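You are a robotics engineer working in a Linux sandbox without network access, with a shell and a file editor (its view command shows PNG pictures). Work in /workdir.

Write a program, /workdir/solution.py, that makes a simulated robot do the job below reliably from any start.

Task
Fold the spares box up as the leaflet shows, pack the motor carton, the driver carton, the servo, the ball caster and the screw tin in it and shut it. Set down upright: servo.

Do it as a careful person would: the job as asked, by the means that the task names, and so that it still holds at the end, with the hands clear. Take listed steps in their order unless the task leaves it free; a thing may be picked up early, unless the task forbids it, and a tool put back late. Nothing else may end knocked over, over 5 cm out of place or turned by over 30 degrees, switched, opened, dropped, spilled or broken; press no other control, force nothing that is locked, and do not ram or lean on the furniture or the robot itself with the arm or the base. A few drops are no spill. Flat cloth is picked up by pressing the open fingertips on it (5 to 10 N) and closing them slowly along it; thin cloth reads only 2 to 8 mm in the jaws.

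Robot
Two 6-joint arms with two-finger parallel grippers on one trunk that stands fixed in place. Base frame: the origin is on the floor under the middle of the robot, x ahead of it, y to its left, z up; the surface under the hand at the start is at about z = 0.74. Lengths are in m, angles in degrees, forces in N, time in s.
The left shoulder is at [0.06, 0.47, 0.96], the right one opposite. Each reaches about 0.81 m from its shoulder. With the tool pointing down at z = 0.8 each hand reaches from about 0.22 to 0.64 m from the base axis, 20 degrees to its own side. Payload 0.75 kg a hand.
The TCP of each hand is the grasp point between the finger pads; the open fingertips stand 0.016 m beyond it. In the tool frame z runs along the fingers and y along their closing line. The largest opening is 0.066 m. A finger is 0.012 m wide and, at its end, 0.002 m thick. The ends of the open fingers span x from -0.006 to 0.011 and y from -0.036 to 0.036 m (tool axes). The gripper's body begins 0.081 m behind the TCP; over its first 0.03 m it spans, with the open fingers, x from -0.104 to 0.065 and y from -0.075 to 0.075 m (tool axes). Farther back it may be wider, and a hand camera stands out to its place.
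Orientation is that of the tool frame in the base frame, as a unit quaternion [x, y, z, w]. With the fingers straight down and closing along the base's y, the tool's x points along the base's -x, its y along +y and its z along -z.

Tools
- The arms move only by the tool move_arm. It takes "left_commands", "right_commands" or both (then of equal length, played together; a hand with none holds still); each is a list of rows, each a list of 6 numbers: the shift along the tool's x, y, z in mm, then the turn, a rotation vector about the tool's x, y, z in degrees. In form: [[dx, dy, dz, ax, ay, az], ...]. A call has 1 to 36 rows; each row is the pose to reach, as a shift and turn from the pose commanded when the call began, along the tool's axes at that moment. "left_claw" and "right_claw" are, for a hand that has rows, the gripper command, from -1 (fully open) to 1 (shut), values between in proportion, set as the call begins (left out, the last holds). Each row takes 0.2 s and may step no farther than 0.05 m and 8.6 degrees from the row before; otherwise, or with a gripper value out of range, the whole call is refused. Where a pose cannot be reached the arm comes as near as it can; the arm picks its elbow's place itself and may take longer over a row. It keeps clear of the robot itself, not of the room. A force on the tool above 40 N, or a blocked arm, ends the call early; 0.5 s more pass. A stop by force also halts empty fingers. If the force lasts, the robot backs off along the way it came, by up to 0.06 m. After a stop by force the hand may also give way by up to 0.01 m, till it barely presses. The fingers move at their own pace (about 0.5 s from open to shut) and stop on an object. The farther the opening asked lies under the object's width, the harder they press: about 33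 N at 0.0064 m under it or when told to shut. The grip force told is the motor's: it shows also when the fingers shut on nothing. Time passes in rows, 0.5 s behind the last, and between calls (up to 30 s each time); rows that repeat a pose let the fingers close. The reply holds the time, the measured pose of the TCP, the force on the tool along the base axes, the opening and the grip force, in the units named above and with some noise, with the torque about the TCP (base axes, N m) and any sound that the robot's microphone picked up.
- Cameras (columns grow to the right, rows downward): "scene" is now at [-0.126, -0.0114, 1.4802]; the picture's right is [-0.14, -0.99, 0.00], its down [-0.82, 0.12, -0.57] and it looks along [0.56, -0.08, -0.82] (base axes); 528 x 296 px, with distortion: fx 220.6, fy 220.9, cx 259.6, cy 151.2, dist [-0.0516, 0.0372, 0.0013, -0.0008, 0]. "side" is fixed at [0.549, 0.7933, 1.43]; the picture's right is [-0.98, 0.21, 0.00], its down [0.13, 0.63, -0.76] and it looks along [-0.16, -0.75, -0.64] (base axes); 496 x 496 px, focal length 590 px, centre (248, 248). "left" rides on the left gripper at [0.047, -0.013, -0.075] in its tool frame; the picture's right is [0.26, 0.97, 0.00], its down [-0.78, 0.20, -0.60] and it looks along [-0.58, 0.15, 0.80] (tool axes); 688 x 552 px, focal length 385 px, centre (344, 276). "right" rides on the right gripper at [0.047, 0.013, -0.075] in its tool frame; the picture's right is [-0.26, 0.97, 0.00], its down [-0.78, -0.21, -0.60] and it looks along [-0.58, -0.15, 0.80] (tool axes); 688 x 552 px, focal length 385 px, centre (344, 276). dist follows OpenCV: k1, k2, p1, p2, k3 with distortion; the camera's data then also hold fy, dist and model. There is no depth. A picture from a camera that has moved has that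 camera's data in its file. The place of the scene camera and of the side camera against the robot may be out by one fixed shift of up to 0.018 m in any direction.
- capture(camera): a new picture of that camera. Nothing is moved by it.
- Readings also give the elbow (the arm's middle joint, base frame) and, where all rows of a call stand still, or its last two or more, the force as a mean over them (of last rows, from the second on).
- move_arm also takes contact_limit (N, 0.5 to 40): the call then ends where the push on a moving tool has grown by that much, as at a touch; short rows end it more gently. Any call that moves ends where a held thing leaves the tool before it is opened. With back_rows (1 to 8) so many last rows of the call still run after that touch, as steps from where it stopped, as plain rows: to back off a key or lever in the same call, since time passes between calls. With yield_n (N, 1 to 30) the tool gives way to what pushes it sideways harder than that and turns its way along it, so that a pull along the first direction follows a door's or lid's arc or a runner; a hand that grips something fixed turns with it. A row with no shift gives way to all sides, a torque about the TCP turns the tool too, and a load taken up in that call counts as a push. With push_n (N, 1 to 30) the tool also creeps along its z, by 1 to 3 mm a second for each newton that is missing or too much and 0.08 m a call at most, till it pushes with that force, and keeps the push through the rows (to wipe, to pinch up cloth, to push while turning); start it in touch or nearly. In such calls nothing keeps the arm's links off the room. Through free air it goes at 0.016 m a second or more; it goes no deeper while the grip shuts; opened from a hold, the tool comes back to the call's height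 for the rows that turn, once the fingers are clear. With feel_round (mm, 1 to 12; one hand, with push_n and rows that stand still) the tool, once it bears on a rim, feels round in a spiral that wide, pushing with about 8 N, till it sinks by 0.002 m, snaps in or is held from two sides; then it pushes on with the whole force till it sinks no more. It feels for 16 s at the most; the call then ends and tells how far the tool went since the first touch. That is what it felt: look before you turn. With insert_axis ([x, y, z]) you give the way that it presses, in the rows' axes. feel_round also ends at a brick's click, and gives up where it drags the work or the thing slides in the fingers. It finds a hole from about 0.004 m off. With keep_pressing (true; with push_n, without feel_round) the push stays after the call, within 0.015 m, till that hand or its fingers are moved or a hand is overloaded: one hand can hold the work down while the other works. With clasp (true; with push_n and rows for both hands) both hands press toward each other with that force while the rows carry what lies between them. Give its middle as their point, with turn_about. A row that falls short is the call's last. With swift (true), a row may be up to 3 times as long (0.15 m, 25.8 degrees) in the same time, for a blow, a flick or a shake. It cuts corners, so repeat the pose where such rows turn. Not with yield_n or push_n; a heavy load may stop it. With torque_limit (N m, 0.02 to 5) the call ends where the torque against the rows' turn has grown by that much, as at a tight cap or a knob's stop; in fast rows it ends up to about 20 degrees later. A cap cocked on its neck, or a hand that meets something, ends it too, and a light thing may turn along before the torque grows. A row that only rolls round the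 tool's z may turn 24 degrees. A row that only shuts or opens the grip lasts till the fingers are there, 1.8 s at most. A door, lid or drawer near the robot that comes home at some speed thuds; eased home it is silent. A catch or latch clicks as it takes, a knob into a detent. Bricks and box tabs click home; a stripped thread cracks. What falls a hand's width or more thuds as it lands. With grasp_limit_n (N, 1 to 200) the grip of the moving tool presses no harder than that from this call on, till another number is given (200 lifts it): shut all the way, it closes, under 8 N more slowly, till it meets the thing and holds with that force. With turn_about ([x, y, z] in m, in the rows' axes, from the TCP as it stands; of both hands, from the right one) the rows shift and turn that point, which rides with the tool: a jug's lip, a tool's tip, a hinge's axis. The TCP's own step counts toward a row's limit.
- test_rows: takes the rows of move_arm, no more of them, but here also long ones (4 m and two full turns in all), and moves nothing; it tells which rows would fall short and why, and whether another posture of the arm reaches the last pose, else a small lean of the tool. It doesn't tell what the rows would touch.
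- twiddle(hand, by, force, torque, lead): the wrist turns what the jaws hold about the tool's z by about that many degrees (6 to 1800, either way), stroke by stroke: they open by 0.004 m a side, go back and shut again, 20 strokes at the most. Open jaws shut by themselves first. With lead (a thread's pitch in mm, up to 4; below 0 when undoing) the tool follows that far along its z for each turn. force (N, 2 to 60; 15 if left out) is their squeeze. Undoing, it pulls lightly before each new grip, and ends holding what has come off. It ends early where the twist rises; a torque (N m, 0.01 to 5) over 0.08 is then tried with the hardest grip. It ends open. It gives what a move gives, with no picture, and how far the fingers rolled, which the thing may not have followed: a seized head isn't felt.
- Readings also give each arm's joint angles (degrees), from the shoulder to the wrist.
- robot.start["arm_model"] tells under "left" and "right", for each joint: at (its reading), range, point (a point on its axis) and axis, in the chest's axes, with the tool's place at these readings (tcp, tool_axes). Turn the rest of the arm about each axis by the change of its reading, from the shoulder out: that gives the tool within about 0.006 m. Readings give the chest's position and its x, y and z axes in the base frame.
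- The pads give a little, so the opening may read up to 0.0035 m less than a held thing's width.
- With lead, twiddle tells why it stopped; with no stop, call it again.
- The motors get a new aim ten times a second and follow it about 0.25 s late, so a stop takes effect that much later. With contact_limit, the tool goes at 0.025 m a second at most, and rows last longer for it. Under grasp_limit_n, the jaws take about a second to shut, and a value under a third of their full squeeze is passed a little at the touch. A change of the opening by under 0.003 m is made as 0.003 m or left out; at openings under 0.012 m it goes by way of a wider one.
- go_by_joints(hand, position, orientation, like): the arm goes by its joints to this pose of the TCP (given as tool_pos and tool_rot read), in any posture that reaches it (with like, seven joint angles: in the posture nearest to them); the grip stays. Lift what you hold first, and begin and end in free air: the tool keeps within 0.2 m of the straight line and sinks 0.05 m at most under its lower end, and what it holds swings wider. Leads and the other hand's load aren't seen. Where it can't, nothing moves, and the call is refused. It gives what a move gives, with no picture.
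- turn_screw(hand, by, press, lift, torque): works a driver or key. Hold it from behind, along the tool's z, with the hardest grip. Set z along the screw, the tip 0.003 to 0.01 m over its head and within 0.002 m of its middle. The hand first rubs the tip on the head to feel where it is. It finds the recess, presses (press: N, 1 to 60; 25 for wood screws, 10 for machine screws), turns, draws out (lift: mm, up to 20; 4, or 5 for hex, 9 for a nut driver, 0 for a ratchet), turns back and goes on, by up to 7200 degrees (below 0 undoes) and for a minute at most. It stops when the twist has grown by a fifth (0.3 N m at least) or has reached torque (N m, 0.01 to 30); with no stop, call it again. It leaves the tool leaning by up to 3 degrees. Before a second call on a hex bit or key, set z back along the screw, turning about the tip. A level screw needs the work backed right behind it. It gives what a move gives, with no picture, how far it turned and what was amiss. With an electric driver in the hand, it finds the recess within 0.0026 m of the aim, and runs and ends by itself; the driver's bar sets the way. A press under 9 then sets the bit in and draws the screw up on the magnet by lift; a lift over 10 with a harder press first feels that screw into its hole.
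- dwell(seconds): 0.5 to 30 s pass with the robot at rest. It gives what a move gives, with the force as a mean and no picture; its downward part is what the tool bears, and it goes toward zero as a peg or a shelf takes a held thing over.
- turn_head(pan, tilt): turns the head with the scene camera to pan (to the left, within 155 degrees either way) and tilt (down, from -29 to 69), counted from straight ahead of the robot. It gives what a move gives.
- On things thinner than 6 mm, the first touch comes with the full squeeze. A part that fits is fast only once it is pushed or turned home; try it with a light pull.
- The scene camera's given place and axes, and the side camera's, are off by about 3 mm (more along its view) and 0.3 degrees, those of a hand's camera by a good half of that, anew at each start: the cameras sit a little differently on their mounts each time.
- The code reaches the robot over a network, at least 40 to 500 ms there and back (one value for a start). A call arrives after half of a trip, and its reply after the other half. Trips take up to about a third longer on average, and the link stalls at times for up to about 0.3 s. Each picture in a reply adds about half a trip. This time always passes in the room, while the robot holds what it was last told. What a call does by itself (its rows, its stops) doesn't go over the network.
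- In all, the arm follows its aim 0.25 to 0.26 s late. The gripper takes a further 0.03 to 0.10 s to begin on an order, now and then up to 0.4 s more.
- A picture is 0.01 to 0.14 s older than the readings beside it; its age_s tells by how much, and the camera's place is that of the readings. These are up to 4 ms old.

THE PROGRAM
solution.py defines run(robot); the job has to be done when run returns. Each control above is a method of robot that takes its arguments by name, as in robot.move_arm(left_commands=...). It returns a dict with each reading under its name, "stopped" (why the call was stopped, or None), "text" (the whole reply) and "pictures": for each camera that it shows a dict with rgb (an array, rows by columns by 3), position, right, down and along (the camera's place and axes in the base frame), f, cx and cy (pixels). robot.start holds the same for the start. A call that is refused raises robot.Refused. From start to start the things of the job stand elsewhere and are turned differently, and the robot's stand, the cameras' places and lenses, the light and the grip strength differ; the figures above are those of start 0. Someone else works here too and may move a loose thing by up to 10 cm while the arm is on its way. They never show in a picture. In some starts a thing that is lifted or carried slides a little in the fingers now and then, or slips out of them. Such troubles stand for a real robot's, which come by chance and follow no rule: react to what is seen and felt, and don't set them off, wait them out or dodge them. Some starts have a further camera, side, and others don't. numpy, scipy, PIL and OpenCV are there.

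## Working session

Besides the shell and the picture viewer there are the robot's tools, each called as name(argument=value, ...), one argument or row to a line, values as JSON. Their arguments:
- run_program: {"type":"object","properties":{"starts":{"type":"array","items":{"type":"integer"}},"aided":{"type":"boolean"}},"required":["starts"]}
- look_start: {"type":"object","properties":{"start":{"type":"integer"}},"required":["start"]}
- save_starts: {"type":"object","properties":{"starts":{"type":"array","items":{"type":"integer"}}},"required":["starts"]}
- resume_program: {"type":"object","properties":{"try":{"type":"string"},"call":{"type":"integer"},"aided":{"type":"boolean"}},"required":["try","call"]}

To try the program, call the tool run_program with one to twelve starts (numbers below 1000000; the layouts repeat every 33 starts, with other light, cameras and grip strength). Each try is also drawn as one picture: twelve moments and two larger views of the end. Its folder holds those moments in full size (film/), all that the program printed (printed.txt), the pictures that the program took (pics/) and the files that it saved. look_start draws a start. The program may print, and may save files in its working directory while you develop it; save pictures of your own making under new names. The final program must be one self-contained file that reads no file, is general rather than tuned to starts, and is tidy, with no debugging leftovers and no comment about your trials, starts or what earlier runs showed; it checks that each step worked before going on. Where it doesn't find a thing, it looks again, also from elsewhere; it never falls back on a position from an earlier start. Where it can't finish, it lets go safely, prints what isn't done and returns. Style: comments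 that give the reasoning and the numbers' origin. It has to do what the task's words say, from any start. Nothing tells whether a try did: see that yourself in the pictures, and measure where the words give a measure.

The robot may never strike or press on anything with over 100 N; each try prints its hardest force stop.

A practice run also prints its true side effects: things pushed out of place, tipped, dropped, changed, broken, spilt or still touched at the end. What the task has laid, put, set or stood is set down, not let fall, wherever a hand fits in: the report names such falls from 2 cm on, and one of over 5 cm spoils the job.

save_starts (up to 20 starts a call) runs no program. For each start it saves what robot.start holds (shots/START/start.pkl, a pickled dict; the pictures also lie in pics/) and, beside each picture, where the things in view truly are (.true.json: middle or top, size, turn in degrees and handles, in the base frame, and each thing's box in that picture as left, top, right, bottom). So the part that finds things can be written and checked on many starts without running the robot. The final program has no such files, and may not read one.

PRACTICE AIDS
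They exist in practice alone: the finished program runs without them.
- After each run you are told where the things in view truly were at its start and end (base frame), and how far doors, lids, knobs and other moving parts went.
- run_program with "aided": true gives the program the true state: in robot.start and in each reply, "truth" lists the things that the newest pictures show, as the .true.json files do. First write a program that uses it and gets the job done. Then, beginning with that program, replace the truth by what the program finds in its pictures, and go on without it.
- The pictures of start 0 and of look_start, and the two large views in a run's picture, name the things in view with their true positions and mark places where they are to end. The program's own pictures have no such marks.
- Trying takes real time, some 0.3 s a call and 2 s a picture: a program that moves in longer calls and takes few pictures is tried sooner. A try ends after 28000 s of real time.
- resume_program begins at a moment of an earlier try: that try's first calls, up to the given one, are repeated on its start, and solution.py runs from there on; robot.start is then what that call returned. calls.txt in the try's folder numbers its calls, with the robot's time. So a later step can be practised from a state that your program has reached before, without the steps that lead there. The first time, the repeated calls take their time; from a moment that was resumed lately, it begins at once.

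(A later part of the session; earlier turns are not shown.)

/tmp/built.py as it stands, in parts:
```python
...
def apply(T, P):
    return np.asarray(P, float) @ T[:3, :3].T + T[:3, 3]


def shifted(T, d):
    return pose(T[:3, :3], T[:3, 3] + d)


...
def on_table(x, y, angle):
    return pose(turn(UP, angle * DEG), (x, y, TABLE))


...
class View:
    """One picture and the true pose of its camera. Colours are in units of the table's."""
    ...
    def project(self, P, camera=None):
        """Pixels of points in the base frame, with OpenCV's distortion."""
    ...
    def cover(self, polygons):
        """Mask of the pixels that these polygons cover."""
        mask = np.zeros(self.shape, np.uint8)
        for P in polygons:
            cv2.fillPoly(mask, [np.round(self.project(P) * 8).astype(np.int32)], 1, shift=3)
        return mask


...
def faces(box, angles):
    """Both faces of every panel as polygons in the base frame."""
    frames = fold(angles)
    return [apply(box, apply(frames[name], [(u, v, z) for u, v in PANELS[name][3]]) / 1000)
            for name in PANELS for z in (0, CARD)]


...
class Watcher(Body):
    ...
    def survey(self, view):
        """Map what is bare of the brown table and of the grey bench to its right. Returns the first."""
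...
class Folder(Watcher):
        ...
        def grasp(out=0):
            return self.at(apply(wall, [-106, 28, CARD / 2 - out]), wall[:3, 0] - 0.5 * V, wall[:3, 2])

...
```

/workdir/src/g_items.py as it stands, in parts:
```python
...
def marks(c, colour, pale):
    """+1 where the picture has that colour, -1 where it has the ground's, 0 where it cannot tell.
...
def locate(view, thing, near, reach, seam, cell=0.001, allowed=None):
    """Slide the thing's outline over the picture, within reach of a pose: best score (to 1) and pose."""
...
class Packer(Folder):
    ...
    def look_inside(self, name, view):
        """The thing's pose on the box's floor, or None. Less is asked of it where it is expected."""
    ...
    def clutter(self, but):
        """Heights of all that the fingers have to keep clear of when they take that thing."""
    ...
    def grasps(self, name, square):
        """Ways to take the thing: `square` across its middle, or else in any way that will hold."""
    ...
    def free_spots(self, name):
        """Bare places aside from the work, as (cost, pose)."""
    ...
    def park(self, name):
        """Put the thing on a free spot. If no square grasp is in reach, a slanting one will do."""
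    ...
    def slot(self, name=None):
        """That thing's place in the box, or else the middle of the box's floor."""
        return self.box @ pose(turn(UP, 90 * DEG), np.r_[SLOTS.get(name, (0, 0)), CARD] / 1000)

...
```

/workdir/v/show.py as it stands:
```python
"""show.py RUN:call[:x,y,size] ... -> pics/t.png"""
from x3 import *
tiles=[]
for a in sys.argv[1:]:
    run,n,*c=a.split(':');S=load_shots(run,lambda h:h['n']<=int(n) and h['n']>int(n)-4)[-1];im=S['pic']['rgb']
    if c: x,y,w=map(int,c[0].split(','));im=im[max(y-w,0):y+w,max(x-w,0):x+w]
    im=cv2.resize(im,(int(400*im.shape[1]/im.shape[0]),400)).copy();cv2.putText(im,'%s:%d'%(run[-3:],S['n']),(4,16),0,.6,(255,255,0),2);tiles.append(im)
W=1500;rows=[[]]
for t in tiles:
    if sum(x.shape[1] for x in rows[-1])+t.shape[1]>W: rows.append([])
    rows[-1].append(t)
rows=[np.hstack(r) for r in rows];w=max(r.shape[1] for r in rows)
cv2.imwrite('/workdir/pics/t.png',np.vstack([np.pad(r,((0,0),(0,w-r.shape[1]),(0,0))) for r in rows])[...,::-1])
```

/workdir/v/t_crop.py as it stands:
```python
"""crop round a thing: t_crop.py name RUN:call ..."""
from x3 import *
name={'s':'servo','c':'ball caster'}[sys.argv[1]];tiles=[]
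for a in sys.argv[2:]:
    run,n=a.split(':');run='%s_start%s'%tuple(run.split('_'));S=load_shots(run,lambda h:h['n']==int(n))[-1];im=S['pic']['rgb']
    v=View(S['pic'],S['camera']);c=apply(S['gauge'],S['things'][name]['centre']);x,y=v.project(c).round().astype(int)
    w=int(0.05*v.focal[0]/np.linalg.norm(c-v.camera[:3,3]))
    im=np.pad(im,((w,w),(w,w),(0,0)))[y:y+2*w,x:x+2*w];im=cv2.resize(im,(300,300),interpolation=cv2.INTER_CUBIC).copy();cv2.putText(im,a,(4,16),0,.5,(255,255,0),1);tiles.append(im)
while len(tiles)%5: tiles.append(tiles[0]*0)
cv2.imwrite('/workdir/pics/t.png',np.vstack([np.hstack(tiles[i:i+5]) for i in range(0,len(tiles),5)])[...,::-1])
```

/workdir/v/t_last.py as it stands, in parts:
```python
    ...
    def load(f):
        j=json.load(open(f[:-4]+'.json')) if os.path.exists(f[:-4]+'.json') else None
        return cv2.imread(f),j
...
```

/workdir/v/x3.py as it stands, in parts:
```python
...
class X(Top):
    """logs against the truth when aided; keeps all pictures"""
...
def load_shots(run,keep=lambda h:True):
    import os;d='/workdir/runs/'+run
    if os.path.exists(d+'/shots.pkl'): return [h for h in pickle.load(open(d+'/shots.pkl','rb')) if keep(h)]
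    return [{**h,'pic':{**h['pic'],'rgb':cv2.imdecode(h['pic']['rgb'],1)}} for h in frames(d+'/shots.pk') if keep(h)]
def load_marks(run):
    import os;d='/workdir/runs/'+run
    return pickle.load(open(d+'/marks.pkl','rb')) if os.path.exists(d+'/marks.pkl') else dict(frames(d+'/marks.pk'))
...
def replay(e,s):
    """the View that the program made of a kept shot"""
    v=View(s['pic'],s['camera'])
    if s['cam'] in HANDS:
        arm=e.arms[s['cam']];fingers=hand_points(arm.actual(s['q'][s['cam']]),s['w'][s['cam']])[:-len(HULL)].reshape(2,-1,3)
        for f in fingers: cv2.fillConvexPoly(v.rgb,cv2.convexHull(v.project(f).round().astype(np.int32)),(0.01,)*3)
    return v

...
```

```bash
cd /workdir/v; python show.py 074_start1013:896 074_start1013:895 074_start1013:915 074_start1013:914 074_start1013:935 074_start1013:934 2>&1 | tail -3; sed -n 1,80p x3.py
```

```text
    run,n,*c=a.split(':');S=load_shots(run,lambda h:h['n']<=int(n) and h['n']>int(n)-4)[-1];im=S['pic']['rgb']
                            ~~~~~~~~~~~~~~~~~~~~~~~~~~~~~~~~~~~~~~~~~~~~~~~~~~~~~~~~~~~^^^^
IndexError: list index out of range
from chk import *
from x2 import NAMES,QUIET
import traceback,time
Top=Job if 'Job' in globals() else Folder
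class X(Top):
    """logs against the truth when aided; keeps all pictures"""
    def __init__(s,robot):
        s.f=open('log.txt','w',buffering=1);s.n=-1;s.shots=[];s.tang={};s.tthings={};s.gauge=np.eye(4);s.last={};s.fresh=[];s.marks={}
        s.t0=time.time();Top.__init__(s,robot)
    def p(s,*a): print(s.n,*a,file=s.f)
    def truth(s,r):
        for t in r.get('truth',[]):
            s.tthings[t['name']]=t
            if 'now' in t and t['name'][11:] in NAMES: s.tang[NAMES[t['name'][11:]]]=t['now']
        s.fresh=r.get('truth',[])
    def take(s,r):
        s.n+=1;s.truth(r)
        for l in r['text'].split('\n'):
            if not l.startswith(QUIET+('taken',)): s.p('#',l[:200])
        if r.get('stopped') and getattr(s,'verbose',0): s.p('STOP',repr(r['stopped']),[k for k in r if 'sound' in k or 'heard' in k])
        Top.take(s,r);s.reply=r
        for h,a in s.arms.items(): a.force=np.array(r.get(h+'_mean force',r[h+'_contact_force']),float)
        if r.get('stopped') and 'held thing' not in r['stopped']: s.note('stop L','left');s.note('stop R','right')
        return r
    def tbox(s):
        if 'spares box' not in s.tthings: return None
        b=s.tthings['spares box'];A=[(0,0)];B=[b['centre'][:2]];yaw=b['yaw']
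        piv={'front wall':(0,-.0765),'back wall':(0,.0765),'left side':(-.0915,0),'right side':(.0915,0)}
        for t in s.fresh:
            if t['name'][11:] in piv and 'pivot' in t: A.append(piv[t['name'][11:]]);B.append(t['pivot'][:2])
        A=np.array(A,float);B=np.array(B);a=A-A.mean(0);b=B-B.mean(0)
        if np.ptp(A,axis=0).max()>0.1: yaw=(np.degrees(np.arctan2((a[:,0]*b[:,1]-a[:,1]*b[:,0]).sum(),(a*b).sum()))+yaw)/2
        R=turn(UP,yaw*DEG);return pose(R,[*(B.mean(0)-R[:2,:2]@A.mean(0)),TABLE])
    def shot(s,name):
        s.flush();r=s.robot.capture(camera=name);s.n+=1;s.truth(r);pic=r['pictures'][name]
        s.shots.append(dict(n=s.n,cam=name,pic=pic,q={h:s.arms[h].q for h in HANDS},w={h:s.arms[h].width for h in HANDS},ang=dict(s.tang),things=dict(s.tthings),tbox=s.tbox(),gauge=s.gauge,box=s.box,angles=dict(s.angles)))
        return r
    def picture(s,name): return s.shot(name)['pictures'][name]
    def view(s,name,*a):
        v=Top.view(s,name,*a);s.shots[-1]['camera']=v.camera.copy();return v
    def cap(s,*cams):
        for c in cams:
            if c!='side' or s.has_side: s.shot(c)
    def boxerr(s):
        T=s.tbox()
        if T is None: return ''
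        d=inv(s.gauge@T)@s.box;return 'err(%.1f %.1f %.1f)'%(*d[:2,3]*1000,rotvec(d)[2]/DEG)
    def look(s,ranges,far=False,close=True):
        t=time.time();Top.look(s,ranges,far=far,close=close);s.shots[-1]['ranges']=ranges;s.shots[-1]['hand']=close
        s.p('look',s.boxerr(),' '.join('%s=%.0f%s'%(nm(k),v,'/%.0f'%s.tang[k] if k in s.tang else '') for k,v in s.angles.items() if k in ranges or abs(v-s.tang.get(k,v))>2.5),'(%.3f %.3f %.0f)'%(*s.box[:2,3],rotvec(s.box)[2]/DEG))
        if getattr(s,'cheat',0):
            for k,v in s.tang.items():
                if abs(v-s.angles[k])>6 and any(NAMES.get(t['name'][11:])==k for t in s.fresh): s.angles[k]=v
    def swing(s,h,q,depth=3):
        if depth<3: s.p('split',h,depth)
        Top.swing(s,h,q,depth)
    def report(s,sightings,misses):
        s.p('calib',' '.join('%s%.1f'%(g[0][0],np.linalg.norm(m)) for g,m in zip(sightings,misses)),s.boxerr(),'t%.0f'%(time.time()-s.t0))
        if s.tbox() is not None: s.gauge=s.box@inv(s.tbox())
        s.sightings=sightings
    def note(s,tag,h=None):
        o=''
        if 'spares box' in s.tthings: b=s.tthings['spares box'];o='(%.3f %.3f %.0f%s)'%(*b['centre'][:2],b['yaw'],' t%s'%b['tilt'] if b['tilt'] else '')
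        if h: a=s.arms[h];o+=' tip%s F%s w%.1f'%(s.where(h).round().astype(int).tolist(),a.force.round().astype(int).tolist(),a.width*1000)
        s.p(tag,o,' '.join('%s=%.0f'%(nm(k),v) for k,v in s.tang.items() if abs(v-s.last.get(k,0))>0.9))
        s.last={k:(v if abs(v-s.last.get(k,0))>0.9 else s.last.get(k,0)) for k,v in s.tang.items()}
    def tell(s):
        T=s.tbox()
        if T is not None: s.p('things',' '.join('%s%s%s'%(n[:5],(apply(inv(T),s.tthings[n]['centre'])*1000).round().astype(int).tolist(),' t%s'%s.tthings[n]['tilt'] if s.tthings[n].get('tilt') else '') for n in THINGS if n in s.tthings).replace(', ',','))
    def withdraw(s):
        Top.withdraw(s);s.tell()
    def state(s): return {k:v for k,v in s.__dict__.items() if k not in ('f','robot','shots','marks','reply')}
    def mark(s,tag):
        pickle.dump((s.n,s.state()),open('marks.pk','ab'));s.p('MARK',tag,'t%.0f'%(time.time()-s.t0))
    def save(s):
        s.flush()
    def flush(s):
        for h in s.shots: pickle.dump({**h,'pic':{**h['pic'],'rgb':cv2.imencode('.png',h['pic']['rgb'],[cv2.IMWRITE_PNG_COMPRESSION,1])[1]}},open('shots.pk','ab'))
        s.shots.clear()
def frames(f):
```

```bash
cd /workdir/v; sed -n 80,140p x3.py; python - <<'E'
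from x3 import *
for s in load_shots('074_start1013',lambda h:h['n']>780): print(s['n'],s['cam'],end='; ')
E
cat harness.py; cat topple.py
```

```text
def frames(f):
    f=open(f,'rb')
    while f.peek(1): yield pickle.load(f)
def load_shots(run,keep=lambda h:True):
    import os;d='/workdir/runs/'+run
    if os.path.exists(d+'/shots.pkl'): return [h for h in pickle.load(open(d+'/shots.pkl','rb')) if keep(h)]
    return [{**h,'pic':{**h['pic'],'rgb':cv2.imdecode(h['pic']['rgb'],1)}} for h in frames(d+'/shots.pk') if keep(h)]
def load_marks(run):
    import os;d='/workdir/runs/'+run
    return pickle.load(open(d+'/marks.pkl','rb')) if os.path.exists(d+'/marks.pkl') else dict(frames(d+'/marks.pk'))
def runner(f,resume=None):
    def run(robot):
        if resume:
            e=X.__new__(X);e.__dict__.update(load_marks(resume[0])[resume[1]])
            e.f=open('log.txt','w',buffering=1);e.robot=robot;e.shots=[];e.marks={};e.t0=time.time();e.reply=robot.start;e.load=getattr(e,'load',None);e.clicks=getattr(e,'clicks',0);e.things=getattr(e,'things',{});e.packed=getattr(e,'packed',set());e.firm=getattr(e,'firm',set());e.lid_tried=getattr(e,'lid_tried',False);e.aside=getattr(e,'aside',0);e.shapes={n:LYING[n] if n in LYING and getattr(e,'shapes',THINGS)[n].period==360 and getattr(e,'shapes',THINGS)[n].patch is None else THINGS[n] for n in THINGS}
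        else: e=X(robot);e.has_side='side' in robot.start['pictures']
        try: f(e)
        except Exception: print(" | ".join(l.strip()[-60:] for l in traceback.format_exc().split("\n") if "File" in l and "src" in l)[-300:],traceback.format_exc().strip().split("\n")[-1][:300],file=e.f)
        e.p('END t%.0f cpu%.0f'%(time.time()-e.t0,time.process_time()));e.save()
    return run

def whole(e,first=0,last=99):
    if getattr(e,'seam',None) is None: e.calibrate();e.mark('calibrated')
    for k,(text,step,doubts) in enumerate(e.steps()):
        if first<=k<=last: e.do(step,doubts);e.mark('%d %s'%(k,text))
    e.withdraw();e.cap('side','scene');e.note('end');e.p({nm(k):round(v) for k,v in e.tang.items()})

def replay(e,s):
    """the View that the program made of a kept shot"""
    v=View(s['pic'],s['camera'])
    if s['cam'] in HANDS:
        arm=e.arms[s['cam']];fingers=hand_points(arm.actual(s['q'][s['cam']]),s['w'][s['cam']])[:-len(HULL)].reshape(2,-1,3)
        for f in fingers: cv2.fillConvexPoly(v.rgb,cv2.convexHull(v.project(f).round().astype(np.int32)),(0.01,)*3)
    return v

def resync(e,box=None,**angles):
    """after resuming at a call that is not a mark (hands in free air)"""
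    e.take(e.robot.start)
    for h in HANDS: e.swing(h,e.arms[h].q)
    if box is not None: e.box=on_table(*box)
    e.angles.update(angles)
def fine(e,tag,h='right'):
    a=e.arms[h];b=e.tthings['spares box'];T=inv(e.box)@a.now
    e.p(tag,'f%.1f r%.1f i%.1f'%tuple(e.tang[k] for k in ('front','rim','inner')),'w%.1f'%(a.width*1000),e.where(h).round(1),a.force.round(),'lean%.1f'%(np.arctan2(-T[1,2],-T[2,2])/DEG),'g%.0f'%e.reply[h+'_grip_force'],'(%.3f %.3f %.0f t%s)'%(*b['centre'][:2],b['yaw'],b['tilt']))
783 scene; 785 scene; 803 side; 809 side; 815 side; 829 left; 830 scene; 833 scene; 835 scene; 854 left; 855 scene; 858 scene; 860 scene; 870 scene; 873 left; 874 scene; 876 scene; 878 scene; 893 left; 894 scene; 898 side; 899 scene; import sys; sys.path.insert(0,'/workdir/v')
from x3 import *
run=runner(whole)
"""practice only: lay a thing on its side with the robot, then forget that it happened"""
from x3 import *
def topple(e,name):
    for k in range(3):
        if name not in e.things: e.find_all([name])
        if name not in e.things or not e.inspect(name,e.things[name]): e.p('TOPPLE not found');return False
        if (e.shapes[name] is not THINGS[name]): return True
        thing=THINGS[name];H=e.clutter(name)
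        for tilt,spin,flip in product((30,40,20),(0,180),(1,-1)):
            T=e.things[name]@pose(turn(UP,spin*DEG))
            R=tool_axes([0,np.sin(tilt*DEG),-np.cos(tilt*DEG)],flip*U)
            G=pose(R,np.array([0,0.001,0.4*tall(thing)])-R@TIP)
            edge=about(np.eye(4),V*thing.width/2,U,-70)
            poses=[shifted(T@blend(np.eye(4),edge,s),UP*0.02) for s in np.linspace(0,1,12)]
            goal=shifted(poses[-1],-UP*0.016)
            if e.room(T@G,H)>-0.003 and e.handy(T@G) and e.handy(goal@G) and e.passable([W@G for W in poses],H):
                was=e.things[name]
                e.shift(name,Grasp(0,T,G,thing.width if thing.round else long(thing),OPEN,tilt),[T,*poses,goal])
                e.things[name]=was;e.away('right');e.cap('scene');e.p('TOPPLED',name,e.tthings[name].get('tilt'),np.round(e.tthings[name]['centre'],3),e.tthings[name]['yaw']);return True
        e.p('TOPPLE parks');e.map_table()
        if not e.park(name): break
    e.p('TOPPLE failed');return False
def short(e):
    e.calibrate();e.find_all(THINGS);e.map_table()
    for name in ('servo','ball caster'):
        try:
            if not topple(e,name): continue
            e.p('missing',e.find_all([name]))
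            for k in range(4):
                if not e.inspect(name,e.things[name]) : break
                t=e.tthings[name];e.p('state',name,(e.shapes[name] is not THINGS[name]),t.get('tilt'),np.round(1000*(np.array(t['centre'])-(inv(e.gauge)@e.things[name])[:3,3])),t['yaw'],round(rotvec(e.things[name])[2]/DEG))
                if not (e.shapes[name] is not THINGS[name]): break
                e.map_table()
                if not e.stow(name): e.p('STUCK');break
                e.cap('right')
        except Upset as m:
            e.p('UPSET',m);e.withdraw()
    e.withdraw()

def full(e):
    """whole job; servo and/or caster are laid over just before packing"""
    whole_to(e,0,8)
    place=e.place('pack');e.slide(place);e.let_go();e.saw();e.map_table()
    for name in ('servo','ball caster'):
        try: topple(e,name)
        except Upset as m: e.p('UPSET in topple',m);e.withdraw()
        e.shapes[name]=THINGS[name]
    e.mark('toppled');whole(e,9)
def whole_to(e,first,last):
    e.calibrate();e.mark('calibrated')
    for k,(text,step,doubts) in enumerate(e.steps()):
        if first<=k<=last: e.do(step,doubts);e.mark('%d %s'%(k,text))
```

```bash
cd /workdir/v; python show.py 074_start1013:830 074_start1013:829 074_start1013:874 074_start1013:873 074_start1013:894 074_start1013:893 2>&1 | tail -3
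```

```text
(no output)
```

View /workdir/pics/t.png

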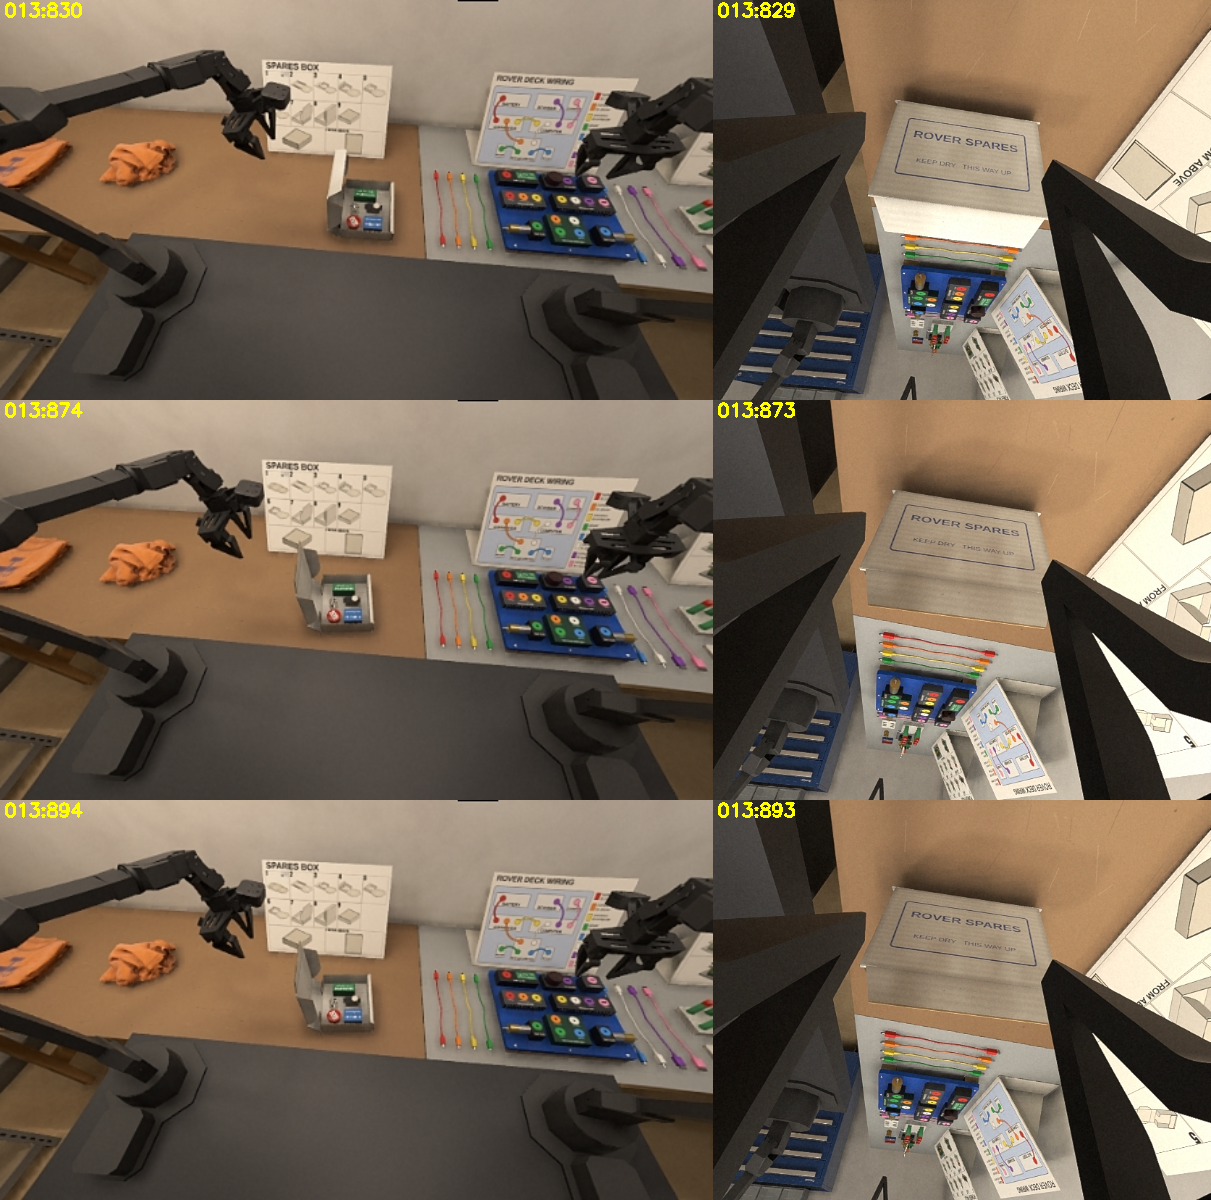

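```bash
cd /workdir; grep -n "MARK" runs/074_start1009/log.txt; awk '$1>=600' runs/074_start1009/log.txt | grep -v "in box.*True\|  match" | cut -c1-170 | head -150
```

```text
2:95 MARK calibrated t129
54:279 MARK 0 raise the near side wall t525
69:366 MARK 1 raise the far side wall t752
76:410 MARK 2 turn the far ears in t912
83:455 MARK 3 turn the near ears in t1068
113:534 MARK 4 roll the front wall over and lock it t1258
116:550 MARK 5 crease the back wall t1322
120:573 MARK 6 crease the lid's near wing t1400
124:596 MARK 7 crease the lid's far wing t1481
128:619 MARK 8 crease the lid's flap t1553
607 flap clamp (0.382 0.061 -6) tip[1, 241, 129] F[0, 0, 0] w1.8 back=34 flap=8 fW=87
608 flap over (0.382 0.061 -6) tip[1, 212, 127] F[-3, 4, 1] w1.8 lid=2 flap=105
619 look err(1.5 -2.7 0.6) back=33/36 lid=3/1 (0.378 0.058 -6)
619 MARK 8 crease the lid's flap t1553
635 look err(1.8 -2.2 0.6) back=33/36 lid=3/0 (0.361 -0.001 0)
646 inspect screw tin 0.83 (0.364 0.001 0) back=36 lid=0 flap=61 inner=96
650 before screw tin 0.83 1.4 (0.364 0.001 0) 
652 got (0.364 0.001 0) tip[-73, -147, 7] F[0, 0, 0] w40.9 
653 over (0.364 0.001 0) tip[-47, 39, 62] F[-10, -25, 0] w40.9 
655 put (0.364 0.001 0) tip[-47, 41, 11] F[-10, -19, -1] w40.9 
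660 bare 62 (0.364 0.001 0) 
668 inspect ball caster 0.84 (0.364 0.001 0) 
672 before ball caster 0.81 0.0 (0.364 0.001 0) 
675 got (0.364 0.001 0) tip[-7, -152, 7] F[-3, -3, -1] w23.8 
676 over (0.364 0.001 0) tip[6, 41, 48] F[-14, -25, 1] w23.8 
679 put (0.364 0.001 0) tip[6, 42, 9] F[7, 11, -2] w23.8 
684 bare 64 (0.364 0.001 0) 
692 inspect motor carton 0.83 (0.364 0.001 0) 
696 before motor carton 0.81 0.0 (0.364 0.001 0) 
700 got (0.364 0.001 0) tip[219, -84, 19] F[-5, -3, 1] w31.8 
701 over (0.364 0.001 0) tip[12, -143, 52] F[12, 10, -6] w31.8 
704 put (0.364 0.001 0) tip[17, -140, 19] F[2, 2, 3] w31.8 
709 bare 66 (0.364 0.001 0) 
717 inspect motor carton 0.81 (0.364 0.001 0) 
721 before motor carton 0.27 20.1 (0.364 0.001 0) 
723 got (0.364 0.001 0) tip[17, -140, 7] F[0, 0, -1] w0.0 
723 UPSET the motor carton is not between the fingers (0.364 0.001 0) 
727 things screw[-47,37,13] ball [6,39,14] motor[-53,-139,15] drive[108,-177,9] servo[248,-246,15]
728 look err(0.8 -2.5 0.6) back=33/36 lid=3/0 (0.360 -0.002 0)
732 look err(1.9 -2.8 0.6) back=33/36 lid=3/0 (0.361 -0.002 0)
743 inspect motor carton 0.28 (0.364 0.001 0) 
743 find motor carton 0.64 (0.364 0.001 0) 
746 inspect motor carton 0.80 (0.364 0.001 0) 
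750 inspect motor carton 0.81 (0.364 0.001 0) 
754 before motor carton 0.78 0.0 (0.364 0.001 0) 
756 got (0.364 0.001 0) tip[-55, -136, 7] F[-1, -1, 0] w29.4 
758 over (0.364 0.001 0) tip[50, 10, 48] F[-10, -15, 1] w29.4 
761 put (0.364 0.001 0) tip[52, 9, 11] F[-9, -13, 0] w29.4 
774 inspect driver carton 0.87 (0.364 0.001 0) 
778 before driver carton 0.85 1.4 (0.364 0.001 0) 
780 got (0.364 0.001 0) tip[107, -175, 8] F[-1, 0, 0] w40.9 
781 over (0.364 0.001 0) tip[-45, -19, 65] F[-8, -18, 1] w40.9 
783 put (0.364 0.001 0) tip[-46, -20, 8] F[3, 3, -1] w40.9 
796 inspect servo 0.84 (0.364 0.001 0) 
800 before servo 0.89 1.4 (0.364 0.001 0) 
804 got (0.364 0.001 0) tip[248, -244, 9] F[-1, 0, 0] w19.2 
805 # stopped in row 6 (right hand): the held thing left the tool; the commanded pose is now the measured one
805 UPSET stopped in row 6 (right hand): the held thing left the tool; the commanded pose is now the measured one (0.364 0.001 0) 
809 things screw[-47,37,13] ball [6,39,14] motor[53,7,18] drive[-46,-24,12] servo[271,-233,10] t90
810 look err(1.2 -3.9 0.5) back=33/36 lid=3/0 (0.360 -0.003 0)
814 look err(2.2 -3.2 0.7) back=33/36 lid=3/0 (0.361 -0.002 0)
825 inspect servo 0.70 (0.364 0.001 0) 
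830 inspect servo 0.75 (0.364 0.001 0) 
834 before servo 0.77 5.0 (0.364 0.001 0) 
838 got (0.364 0.001 0) tip[282, -227, 7] F[7, 3, 0] w25.2 
839 over (0.364 0.001 0) tip[5, -15, 67] F[-12, -15, 1] w25.2 
841 put (0.364 0.001 0) tip[6, -17, 10] F[-2, -2, -2] w25.2 
860 inspect servo -1.10 (0.364 0.001 0) 
860 find servo 0.23 (0.364 0.001 0) 
863 inspect servo 0.18 (0.364 0.001 0) 
863 find servo 0.21 (0.364 0.001 0) 
866 inspect servo 0.14 (0.364 0.001 0) 
866 find servo 0.16 (0.364 0.001 0) 
869 find servo 0.29 (0.364 0.001 0) 
872 inspect servo 0.01 (0.364 0.001 0) 
872 find servo 0.28 (0.364 0.001 0) 
875 inspect servo 0.24 (0.364 0.001 0) 
875 find servo 0.27 (0.364 0.001 0) 
878 inspect servo 0.34 (0.364 0.001 0) 
881 find servo 0.20 (0.364 0.001 0) 
884 find servo 0.16 (0.364 0.001 0) 
887 find servo 0.27 (0.364 0.001 0) 
890 inspect servo 0.34 (0.364 0.001 0) 
890 find servo 0.22 (0.364 0.001 0) 
893 inspect servo 0.24 (0.364 0.001 0) 
893 find servo 0.19 (0.364 0.001 0) 
908 look err(1.1 -2.5 0.1) back=33/36 lid=3/0 (0.362 0.037 -0)
916 find servo 0.23 (0.365 0.040 0) 
919 inspect servo 0.17 (0.365 0.040 0) 
919 find servo 0.21 (0.365 0.040 0) 
922 inspect servo 0.15 (0.365 0.040 0) 
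922 find servo 0.16 (0.365 0.040 0) 
925 find servo 0.28 (0.365 0.040 0) 
928 inspect servo 0.24 (0.365 0.040 0) 
928 find servo 0.27 (0.365 0.040 0) 
931 inspect servo 0.01 (0.365 0.040 0) 
931 find servo 0.27 (0.365 0.040 0) 
934 inspect servo 0.31 (0.365 0.040 0) 
937 find servo 0.20 (0.365 0.040 0) 
940 find servo 0.17 (0.365 0.040 0) 
943 find servo 0.27 (0.365 0.040 0) 
946 inspect servo 0.33 (0.365 0.040 0) 
946 find servo 0.22 (0.365 0.040 0) 
949 inspect servo 0.24 (0.365 0.040 0) 
949 find servo 0.19 (0.365 0.040 0) 
950 in box servo 0.71 False [-16.   3.] LYING (0.365 0.040 0) 
960 inspect servo -1.03 (0.365 0.040 0) 
960 find servo 0.23 (0.365 0.040 0) 
963 inspect servo 0.18 (0.365 0.040 0) 
963 find servo 0.21 (0.365 0.040 0) 
966 inspect servo 0.15 (0.365 0.040 0) 
966 find servo 0.16 (0.365 0.040 0) 
969 find servo 0.28 (0.365 0.040 0) 
972 inspect servo 0.02 (0.365 0.040 0) 
972 find servo 0.27 (0.365 0.040 0) 
975 inspect servo 0.32 (0.365 0.040 0) 
975 find servo 0.27 (0.365 0.040 0) 
978 inspect servo 0.26 (0.365 0.040 0) 
981 find servo 0.21 (0.365 0.040 0) 
984 inspect servo 0.28 (0.365 0.040 0) 
984 find servo 0.20 (0.365 0.040 0) 
987 find servo 0.16 (0.365 0.040 0) 
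990 find servo 0.27 (0.365 0.040 0) 
993 inspect servo 0.33 (0.365 0.040 0) 
993 find servo 0.22 (0.365 0.040 0) 
996 inspect servo 0.24 (0.365 0.040 0) 
996 find servo 0.18 (0.365 0.040 0) 
997 in box servo 0.70 False [-16.   3.] LYING (0.365 0.040 0) 
1007 inspect servo -1.04 (0.365 0.040 0) 
1007 find servo 0.23 (0.365 0.040 0) 
1010 inspect servo 0.17 (0.365 0.040 0) 
1010 find servo 0.21 (0.365 0.040 0) 
1013 inspect servo 0.15 (0.365 0.040 0) 
1013 find servo 0.16 (0.365 0.040 0) 
1016 find servo 0.29 (0.365 0.040 0) 
1019 inspect servo 0.24 (0.365 0.040 0) 
1019 find servo 0.27 (0.365 0.040 0) 
1022 inspect servo 0.01 (0.365 0.040 0) 
1022 find servo 0.24 (0.365 0.040 0) 
1025 inspect servo 0.31 (0.365 0.040 0) 
1028 find servo 0.20 (0.365 0.040 0) 
1031 inspect servo 0.15 (0.365 0.040 0) 
1031 find servo 0.18 (0.365 0.040 0) 
1034 find servo 0.18 (0.365 0.040 0) 
1037 find servo 0.27 (0.365 0.040 0) 
1040 inspect servo 0.33 (0.365 0.040 0) 
1040 find servo 0.22 (0.365 0.040 0) 
1043 inspect servo 0.24 (0.365 0.040 0) 
1043 find servo 0.18 (0.365 0.040 0) 
1044 in box servo 0.71 False [-16.   3.] LYING (0.365 0.040 0) 
1054 inspect servo -1.04 (0.365 0.040 0) 
1054 find servo 0.23 (0.365 0.040 0) 
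1057 inspect servo 0.18 (0.365 0.040 0) 
1057 find servo 0.21 (0.365 0.040 0) 
1060 inspect servo 0.15 (0.365 0.040 0) 
1060 find servo 0.16 (0.365 0.040 0) 
1063 find servo 0.29 (0.365 0.040 0) 
1066 inspect servo 0.03 (0.365 0.040 0) 
1066 find servo 0.28 (0.365 0.040 0) 
1069 inspect servo 0.31 (0.365 0.040 0) 
```

```bash
cd /workdir; cat runs/0[67]*/log.txt | grep " before " | awk '{n=$3; s=$(NF-4); d=$(NF-3); if ($NF ~ /^t/) {next}; print}' | sed -E 's/^[0-9]+ before ([a-z ]+) ([-0-9.]+) ([0-9.]+).*/\2 \3 \1/' | sort -n | head -40; echo; cat runs/0[67]*/log.txt | grep -c " before "; cd v; python t_crop.py s 074_1009:825 074_1009:830 074_1009:834 074_1009:796 074_1009:800
```

```text
-0.37 22.7 screw tin
-0.34 14.1 screw tin
-0.33 21.2 screw tin
-0.23 28.3 servo
0.00 14.9 ball caster
0.00 24.4 ball caster
0.00 27.6 motor carton
0.00 6.7 driver carton
0.01 28.3 motor carton
0.02 28.3 ball caster
0.03 28.3 ball caster
0.08 23.9 driver carton
0.12 28.3 ball caster
0.13 24.4 motor carton
0.22 21.5 motor carton
0.27 20.1 motor carton
0.29 13.9 servo
0.34 11.7 servo
0.34 12.2 servo
0.34 14.2 servo
0.34 14.2 servo
0.34 9.2 servo
0.35 13.5 servo
0.35 14.1 servo
0.35 14.2 servo
0.35 2.2 servo
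0.36 12.2 servo
0.36 13.0 servo
0.36 13.5 servo
0.36 14.0 servo
0.36 14.2 servo
0.36 14.4 servo
0.36 8.5 servo
0.36 9.1 servo
0.37 14.1 servo
0.37 14.6 ball caster
0.37 3.6 servo
0.37 4.2 servo
0.37 7.1 servo
0.37 8.0 servo

565
```

View /workdir/pics/t.png

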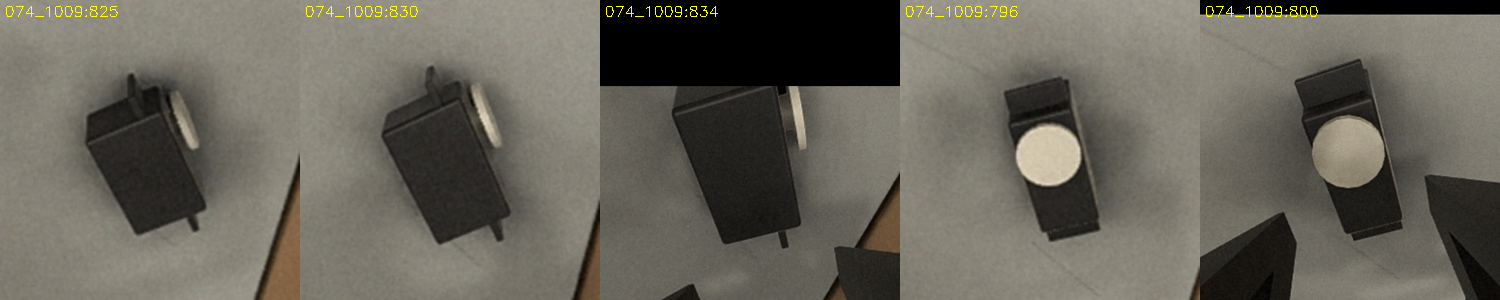

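```bash
cd /workdir/v; ls -t *.py | head -30; ls ../runs | sed 's/_start.*//' | uniq -c | tail -22; cat t_lying.py 2>/dev/null | head -40
```

```text
e.py
t_cast4.py
t_cast3.py
t_cast2.py
t_cast.py
t_last.py
t_ev2.py
t_ev.py
solution_073.py
t_lie4.py
lint.py
x3.py
topple.py
t_lie3.py
t_lie2.py
t_crop.py
t_aside.py
t_right.py
t_right2.py
t_lie.py
t_r2.py
t_reach.py
t_track.py
t_bias.py
t_look2.py
t_look.py
t_lock.py
t_tip.py
t_gr.py
t_plan.py
      1 053
      1 054
      1 055
      3 056
      1 057
     12 058
     12 059
      1 060
      1 061
     12 062
     12 063
      1 064
      1 065
      1 066
      1 067
      1 068
     12 069
      6 070
     12 071
      8 072
     12 073
     12 074
```

```bash
cd /workdir/v; cat t_lie4.py; cat t_cast4.py; cat chk.py | head -30; cat ed.py
```

```text
from x3 import *
import x3,glob,os,sys
G=locate.__globals__
rows=[]
for d in sorted(glob.glob('/workdir/runs/070_*'))+sorted(glob.glob('/workdir/runs/071_*')):
    run=os.path.basename(d)
    ns=set(int(l.split()[0]) for l in open(d+'/log.txt') if 'inspect servo' in l)
    ns=sorted(ns)[:9]
    if not os.path.exists(d+'/marks.pk'): seam={'3':-0.14}.get(run[-1],-0.21)
    else: seam=list(load_marks(run).values())[0]['seam']
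    if run[-3:] not in ('160','166','163','rt3'): continue
    print(run,seam)
    for s in load_shots(run,lambda h:h['cam']=='right' and h['n'] in ns):
        if 'servo' not in s['things']: continue
        v=View(s['pic'],s['camera']);v.rgb[cv2.dilate(v.cover(faces(s['box'],s['angles'])),np.ones((3,3)))>0]=0.01
        t=s['things']['servo'];c=apply(s['gauge'],t['centre'])
        # where the camera was aimed
        C=s['camera'];ray=C[:3,:3]@np.array([0,0,1.]) 
        T=C@inv(np.eye(4))
        px=v.project(c[None])[0]
        arm_t=None
        inview=abs(px[0]-344)<130 and 60<px[1]<400
        if not inview: continue
        near=on_table(*c[:2],0);o='%s:%d t%s up %.2f'%(run[4:],s['n'],t.get('tilt'),locate(v,THINGS['servo'],near,0.02,seam)[0])
        for g in (0,0.002,0.003,0.004,0.005):
            G['GAP']=g;sc,T=locate(v,LYING['servo'],near,0.02,seam);o+=' | %.2f %s'%(sc,((T[:2,3]-c[:2])*1000).round().astype(int)) if t.get('tilt') else ' | %.2f'%sc
        print(o,flush=True)
from x3 import *
import glob,os
G=locate.__globals__;new=G['marks']
src=open('/workdir/v/src_072/g_items.py').read();ns=dict(G);exec(src[src.index('def marks'):src.index('def locate')],ns);old=ns['marks']
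for d in sorted(glob.glob('/workdir/runs/071_*')):
    run=os.path.basename(d);seam=list(load_marks(run).values())[0]['seam']
    want={int(l.split()[0]):'in box' in l for l in open(d+'/log.txt') if ('inspect ball caster' in l or 'in box ball' in l) and 'LYING' in l}
    k=sorted(want);k=k[:1]+[n for n in k if want[n]][:1]+[n for n in k if want[n]][-1:]
    for s in load_shots(run,lambda h:h['cam']=='right' and h['n'] in k):
        v=View(s['pic'],s['camera']);t=s['things']['ball caster'];c=apply(s['gauge'],t['centre']);near=shifted(on_table(*c[:2],0),UP*0.003*want[s['n']])
        o='%s:%d t%s in%d'%(run,s['n'],t.get('tilt'),want[s['n']])
        for m in (old,new):
            G['marks']=m;a=locate(v,THINGS['ball caster'],near,0.02,seam);b=locate(v,LYING['ball caster'],near,0.02,seam)
            o+=' | up %.2f ly %.2f (%d)'%(a[0],b[0],1000*np.linalg.norm(b[1][:2,3]-c[:2]))
        print(o,flush=True)
G['marks']=new
D=pickle.load(open('cast.pkl','rb'));R={}
for d in D:
    if d['true'] and d['sc']>(0.8 if d['kind']=='out' else 0.46) and d['n']%3: continue
    v=View({**d['pic'],'rgb':cv2.imdecode(d['png'],1)},d['camera'])
    if d['kind']=='out': v.rgb[cv2.dilate(v.cover(faces(d['box'],d['angles'])),np.ones((3,3)))>0]=0.01
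    r=0.03 if d['kind']=='out' else 0.015
    sc,T=locate(v,THINGS['ball caster'],d['near'],r,d['seam']);ly=locate(v,LYING['ball caster'],d['near'],r,d['seam'])[0]
    for k,x in (('up',sc),('ly',ly),('ly-up',ly-sc)): R.setdefault((d['kind'],bool(d['true']),k),[]).append(x)
    if not d['true'] and max(sc,ly)>0.48: print('false',d['run'],d['n'],round(sc,2),round(ly,2),(1000*(d['c']-d['near'][:3,3])).round())
for k in sorted(R): print(k,len(R[k]),np.percentile(R[k],[0,10,50,90,100]).round(2))
from dev import *
from scipy.spatial import cKDTree
def _box(x,y,z,d=8):
    g=[np.linspace(a,b,max(2,int((b-a)/d)+1)) for a,b in (x,y,z)]
    P=np.stack(np.meshgrid(*g,indexing='ij'),-1).reshape(-1,3)
    on=np.any([(P[:,i]==g[i][0])|(P[:,i]==g[i][-1]) for i in range(3)],0)
    return P[on]
BODY=np.vstack([_box((-35,35),(-78,78),(-112,-75)),_box((-120,-55),(-22,22),(-150,-95)),_box((-55,-35),(-15,15),(-150,-112)),_box((40,65),(-28,28),(-100,-78)),_box((-30,30),(-30,30),(-200,-112))])
def fingers(w):
    P=[]
    for z in np.arange(16,-76,-4.):
        k=min((16-z)/76,1)
        for x in np.linspace(-6-28*k,11+17*k,4):
            for y in (0,2+26*k):
                P+=[(x,w/2+y,z),(x,-w/2-y,z)]
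    return np.array(P)
def cloud(arm,q,w):
    T=arm.actual(q);_,pts,_=arm.chain(q)
    F=apply(T,fingers(w*1000)/1000);Bd=apply(T,BODY/1000)
    links=np.vstack([np.linspace(pts[4],pts[2],25),np.linspace(pts[2],pts[1],20)])
    return F,Bd,links
def panel_dist(P,name,frames):
    Q=apply(inv(frames[name]),P);poly=np.array(PANELS[name][3],np.float32)
    a=poly;b=np.roll(poly,-1,0);d=b-a
    t=np.clip(((Q[:,None,:2]-a)*d).sum(2)/(d*d).sum(1),0,1);e=np.linalg.norm(Q[:,None,:2]-a-t[...,None]*d,axis=2).min(1)
    x,y=Q[:,0:1],Q[:,1:2];ins=(((a[:,1]>y)!=(b[:,1]>y))&(x<d[:,0]*(y-a[:,1])/np.where(d[:,1]==0,1e-9,d[:,1])+a[:,0])).sum(1)%2==1
    return np.hypot(np.where(ins,0,e),np.maximum(abs(Q[:,2]-1.5)-1.5,0))
def nm(n): return n if isinstance(n,str) else {-1:'n',1:'f'}[n[1]]+({'side':'S','wing':'W'}.get(n[0]) or {-1:'FE',1:'BE'}[n[2]])
def clearances(arms,qs,ws,B,angles,hands=HANDS,leaf=0.545):
    out={};C={h:cloud(arms[h],qs[h],ws[h]) for h in qs};fr=fold(angles)
def sub(f,old,new):
    f='/workdir/src/'+f if '/' not in f else f
    s=open(f).read();assert s.count(old)==1,(s.count(old),old[:60]);open(f,'w').write(s.replace(old,new))
```

```bash
cd /workdir/v; cat > t_sv.py <<'E'
"""dataset of close servo views -> sv.pkl"""
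from x3 import *
import glob,os
D=[]
for d in sorted(glob.glob('/workdir/runs/06[2-9]_*')+glob.glob('/workdir/runs/07[0124]_*')):
    run=os.path.basename(d)
    if not os.path.exists(d+'/shots.pk') or not os.path.exists(d+'/marks.pk'): continue
    seam=list(load_marks(run).values())[0]['seam']
    want={}
    for l in open(d+'/log.txt'):
        w=l.split()
        if 'inspect servo' in l: want[int(w[0])]='out'
        if 'in box servo' in l: want[int(w[0])]='in'
        if 'before servo' in l: want[int(w[0])]='before'
    k=0
    for s in load_shots(run,lambda h:h['cam']=='right' and h['n'] in want):
        if 'servo' not in s['things']: continue
        t=s['things']['servo'];c=apply(s['gauge'],t['centre']);v=View(s['pic'],s['camera']);px=v.project(c[None])[0]
        kind=want[s['n']];P=apply(inv(s['box']),c)
        inside=abs(P[0])<0.09 and abs(P[1])<0.075
        if kind=='in' and not inside or kind=='out' and (inside or not (abs(px[0]-344)<130 and 60<px[1]<400)): continue
        k+=1
        if k>14: break
        D.append(dict(run=run,n=s['n'],kind=kind,tilt=t.get('tilt') or 0,c=c,yaw=t['yaw'],seam=seam,inside=inside,camera=s['camera'],box=s['box'],angles=s['angles'],pic={k:x for k,x in s['pic'].items() if k!='rgb'},png=cv2.imencode('.png',s['pic']['rgb'])[1]))
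pickle.dump(D,open('sv.pkl','wb'));print(len(D),sum(d['tilt']>45 for d in D))
E
time python t_sv.py
cat > t_sv2.py <<'E'
from x3 import *
D=pickle.load(open('sv.pkl','rb'));R={}
for i,d in enumerate(D):
    if d['kind']=='before' or d['tilt']<45 and i%2: continue
    v=View({**d['pic'],'rgb':cv2.imdecode(d['png'],1)},d['camera'])
    if d['kind']=='out': v.rgb[cv2.dilate(v.cover(faces(d['box'],d['angles'])),np.ones((3,3)))>0]=0.01
    near=shifted(on_table(*d['c'][:2],0),UP*0.003*d['inside'])
    sc=locate(v,THINGS['servo'],near,0.015,d['seam'])[0];ly=locate(v,LYING['servo'],near,0.015,d['seam'])[0]
    where='in' if d['inside'] else 'bench' if d['c'][1]<d['seam'] else 'table'
    for k,x in (('up',sc),('ly',ly),('ly-up',ly-sc)): R.setdefault((where,d['tilt']>45,k),[]).append(x)
    if (ly-sc>0.0)!=(d['tilt']>45) or abs(ly-sc)<0.08: print(d['run'],d['n'],where,d['tilt'],round(sc,2),round(ly,2))
for k in sorted(R): print(k,len(R[k]),np.percentile(R[k],[0,10,50,90,100]).round(2))
E
time python t_sv2.py
```

```text
430 27
069_start149 108 table 0 0.53 0.59
071_start163 100 bench 0 0.64 0.57
072_start163 100 bench 0 0.65 0.58
074_start1007 108 table 0 0.53 0.61
('bench', False, 'ly') 9 [0.49 0.5  0.54 0.59 0.62]
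('bench', False, 'ly-up') 9 [-0.33 -0.33 -0.28 -0.07 -0.07]
('bench', False, 'up') 9 [0.64 0.65 0.82 0.86 0.86]
('bench', True, 'ly') 2 [0.9  0.9  0.91 0.92 0.92]
('bench', True, 'ly-up') 2 [0.18 0.18 0.21 0.23 0.24]
('bench', True, 'up') 2 [0.68 0.69 0.7  0.72 0.73]
('in', False, 'ly') 20 [0.43 0.45 0.56 0.69 0.69]
('in', False, 'ly-up') 20 [-0.2  -0.2  -0.19 -0.16 -0.13]
('in', False, 'up') 20 [0.61 0.62 0.73 0.88 0.88]
('in', True, 'ly') 2 [0.35 0.39 0.54 0.69 0.73]
('in', True, 'ly-up') 2 [0.22 0.23 0.26 0.29 0.29]
('in', True, 'up') 2 [0.13 0.16 0.28 0.41 0.44]
('table', False, 'ly') 92 [0.4  0.46 0.54 0.63 0.69]
('table', False, 'ly-up') 92 [-0.43 -0.39 -0.26 -0.18  0.09]
('table', False, 'up') 92 [0.48 0.72 0.81 0.89 0.91]
('table', True, 'ly') 16 [0.78 0.78 0.85 0.88 0.88]
('table', True, 'ly-up') 16 [0.37 0.41 0.56 0.68 0.7 ]
('table', True, 'up') 16 [0.17 0.19 0.24 0.45 0.48]
real	0m18.798s
user	0m16.329s
sys	0m2.573s

real	1m9.623s
user	1m9.645s
sys	0m0.135s
```

```bash
cd /workdir/v; cat > t_in.py <<'E'
from x3 import *
run='074_start1009'
e=X.__new__(X);e.__dict__.update(load_marks(run)[619]);e.f=sys.stdout
S=load_shots(run,lambda h:900<h['n']<952)
s=[h for h in S if h['cam']=='scene'][-1];print([(h['n'],h['cam']) for h in S][:6])
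e.box,e.angles=s['box'],s['angles'];e.survey(replay(e,[h for h in S if h['cam']=='scene' and h['n']>908][0]))
e.packed=set(THINGS)-{'servo'}
for n in e.packed: e.things[n]=e.slot(n)
ins=[h for h in S if h['cam']=='right'][0];v=replay(e,ins)
T=e.look_inside('servo',v);e.things['servo']=T;print((inv(e.box)@T).round(3))
H=e.clutter('servo')
for sq in (True,False):
    g=e.grasps('servo',sq);print(sq,len(g),[(round(x.cost),x.width,round(x.opening,3),x.lean) for x in sorted(g,key=lambda x:x.cost)[:8]])
spots=e.free_spots('servo');print(len(spots))
e.shift=lambda name,grasp,way: print('SHIFT',grasp.cost,grasp.width,grasp.lean,way[-1][:3,3])
print(e.park('servo'))
cv2.imwrite('/workdir/pics/t.png',np.hstack([ins['pic']['rgb'][...,::-1],cv2.resize(cv2.cvtColor(np.uint8(np.clip(H*4000,0,255)),cv2.COLOR_GRAY2BGR)[::-1,::-1],(552,552),interpolation=0)]))
E
time python t_in.py
```

```text
[(907, 'left'), (908, 'scene'), (910, 'scene'), (911, 'scene'), (914, 'right'), (916, 'scene')]
619   match servo 0.44 lying 0.71 (0.382 0.061 -6) back=36 lid=1 flap=61
619 in box servo 0.71 False [-16.   3.] LYING (0.382 0.061 -6) 
[[-0.005 -1.     0.     0.003]
 [ 1.    -0.005  0.    -0.034]
 [ 0.     0.     1.     0.003]
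 [ 0.     0.     0.     1.   ]]
True 0 []
False 20 [(62, 0.031, np.float64(0.041), 0), (62, 0.031, np.float64(0.041), 0), (65, 0.031, np.float64(0.041), 8), (65, 0.031, np.float64(0.041), 8), (76, 0.031, np.float64(0.041), 0), (79, 0.031, np.float64(0.041), 8), (80, 0.031, np.float64(0.041), 24), (82, 0.031, np.float64(0.041), 16)]
90
SHIFT 62.39214942334781 0.031 0 [ 0.398 -0.154  0.74 ]
True
real	0m2.689s
user	0m2.790s
sys	0m0.080s
```

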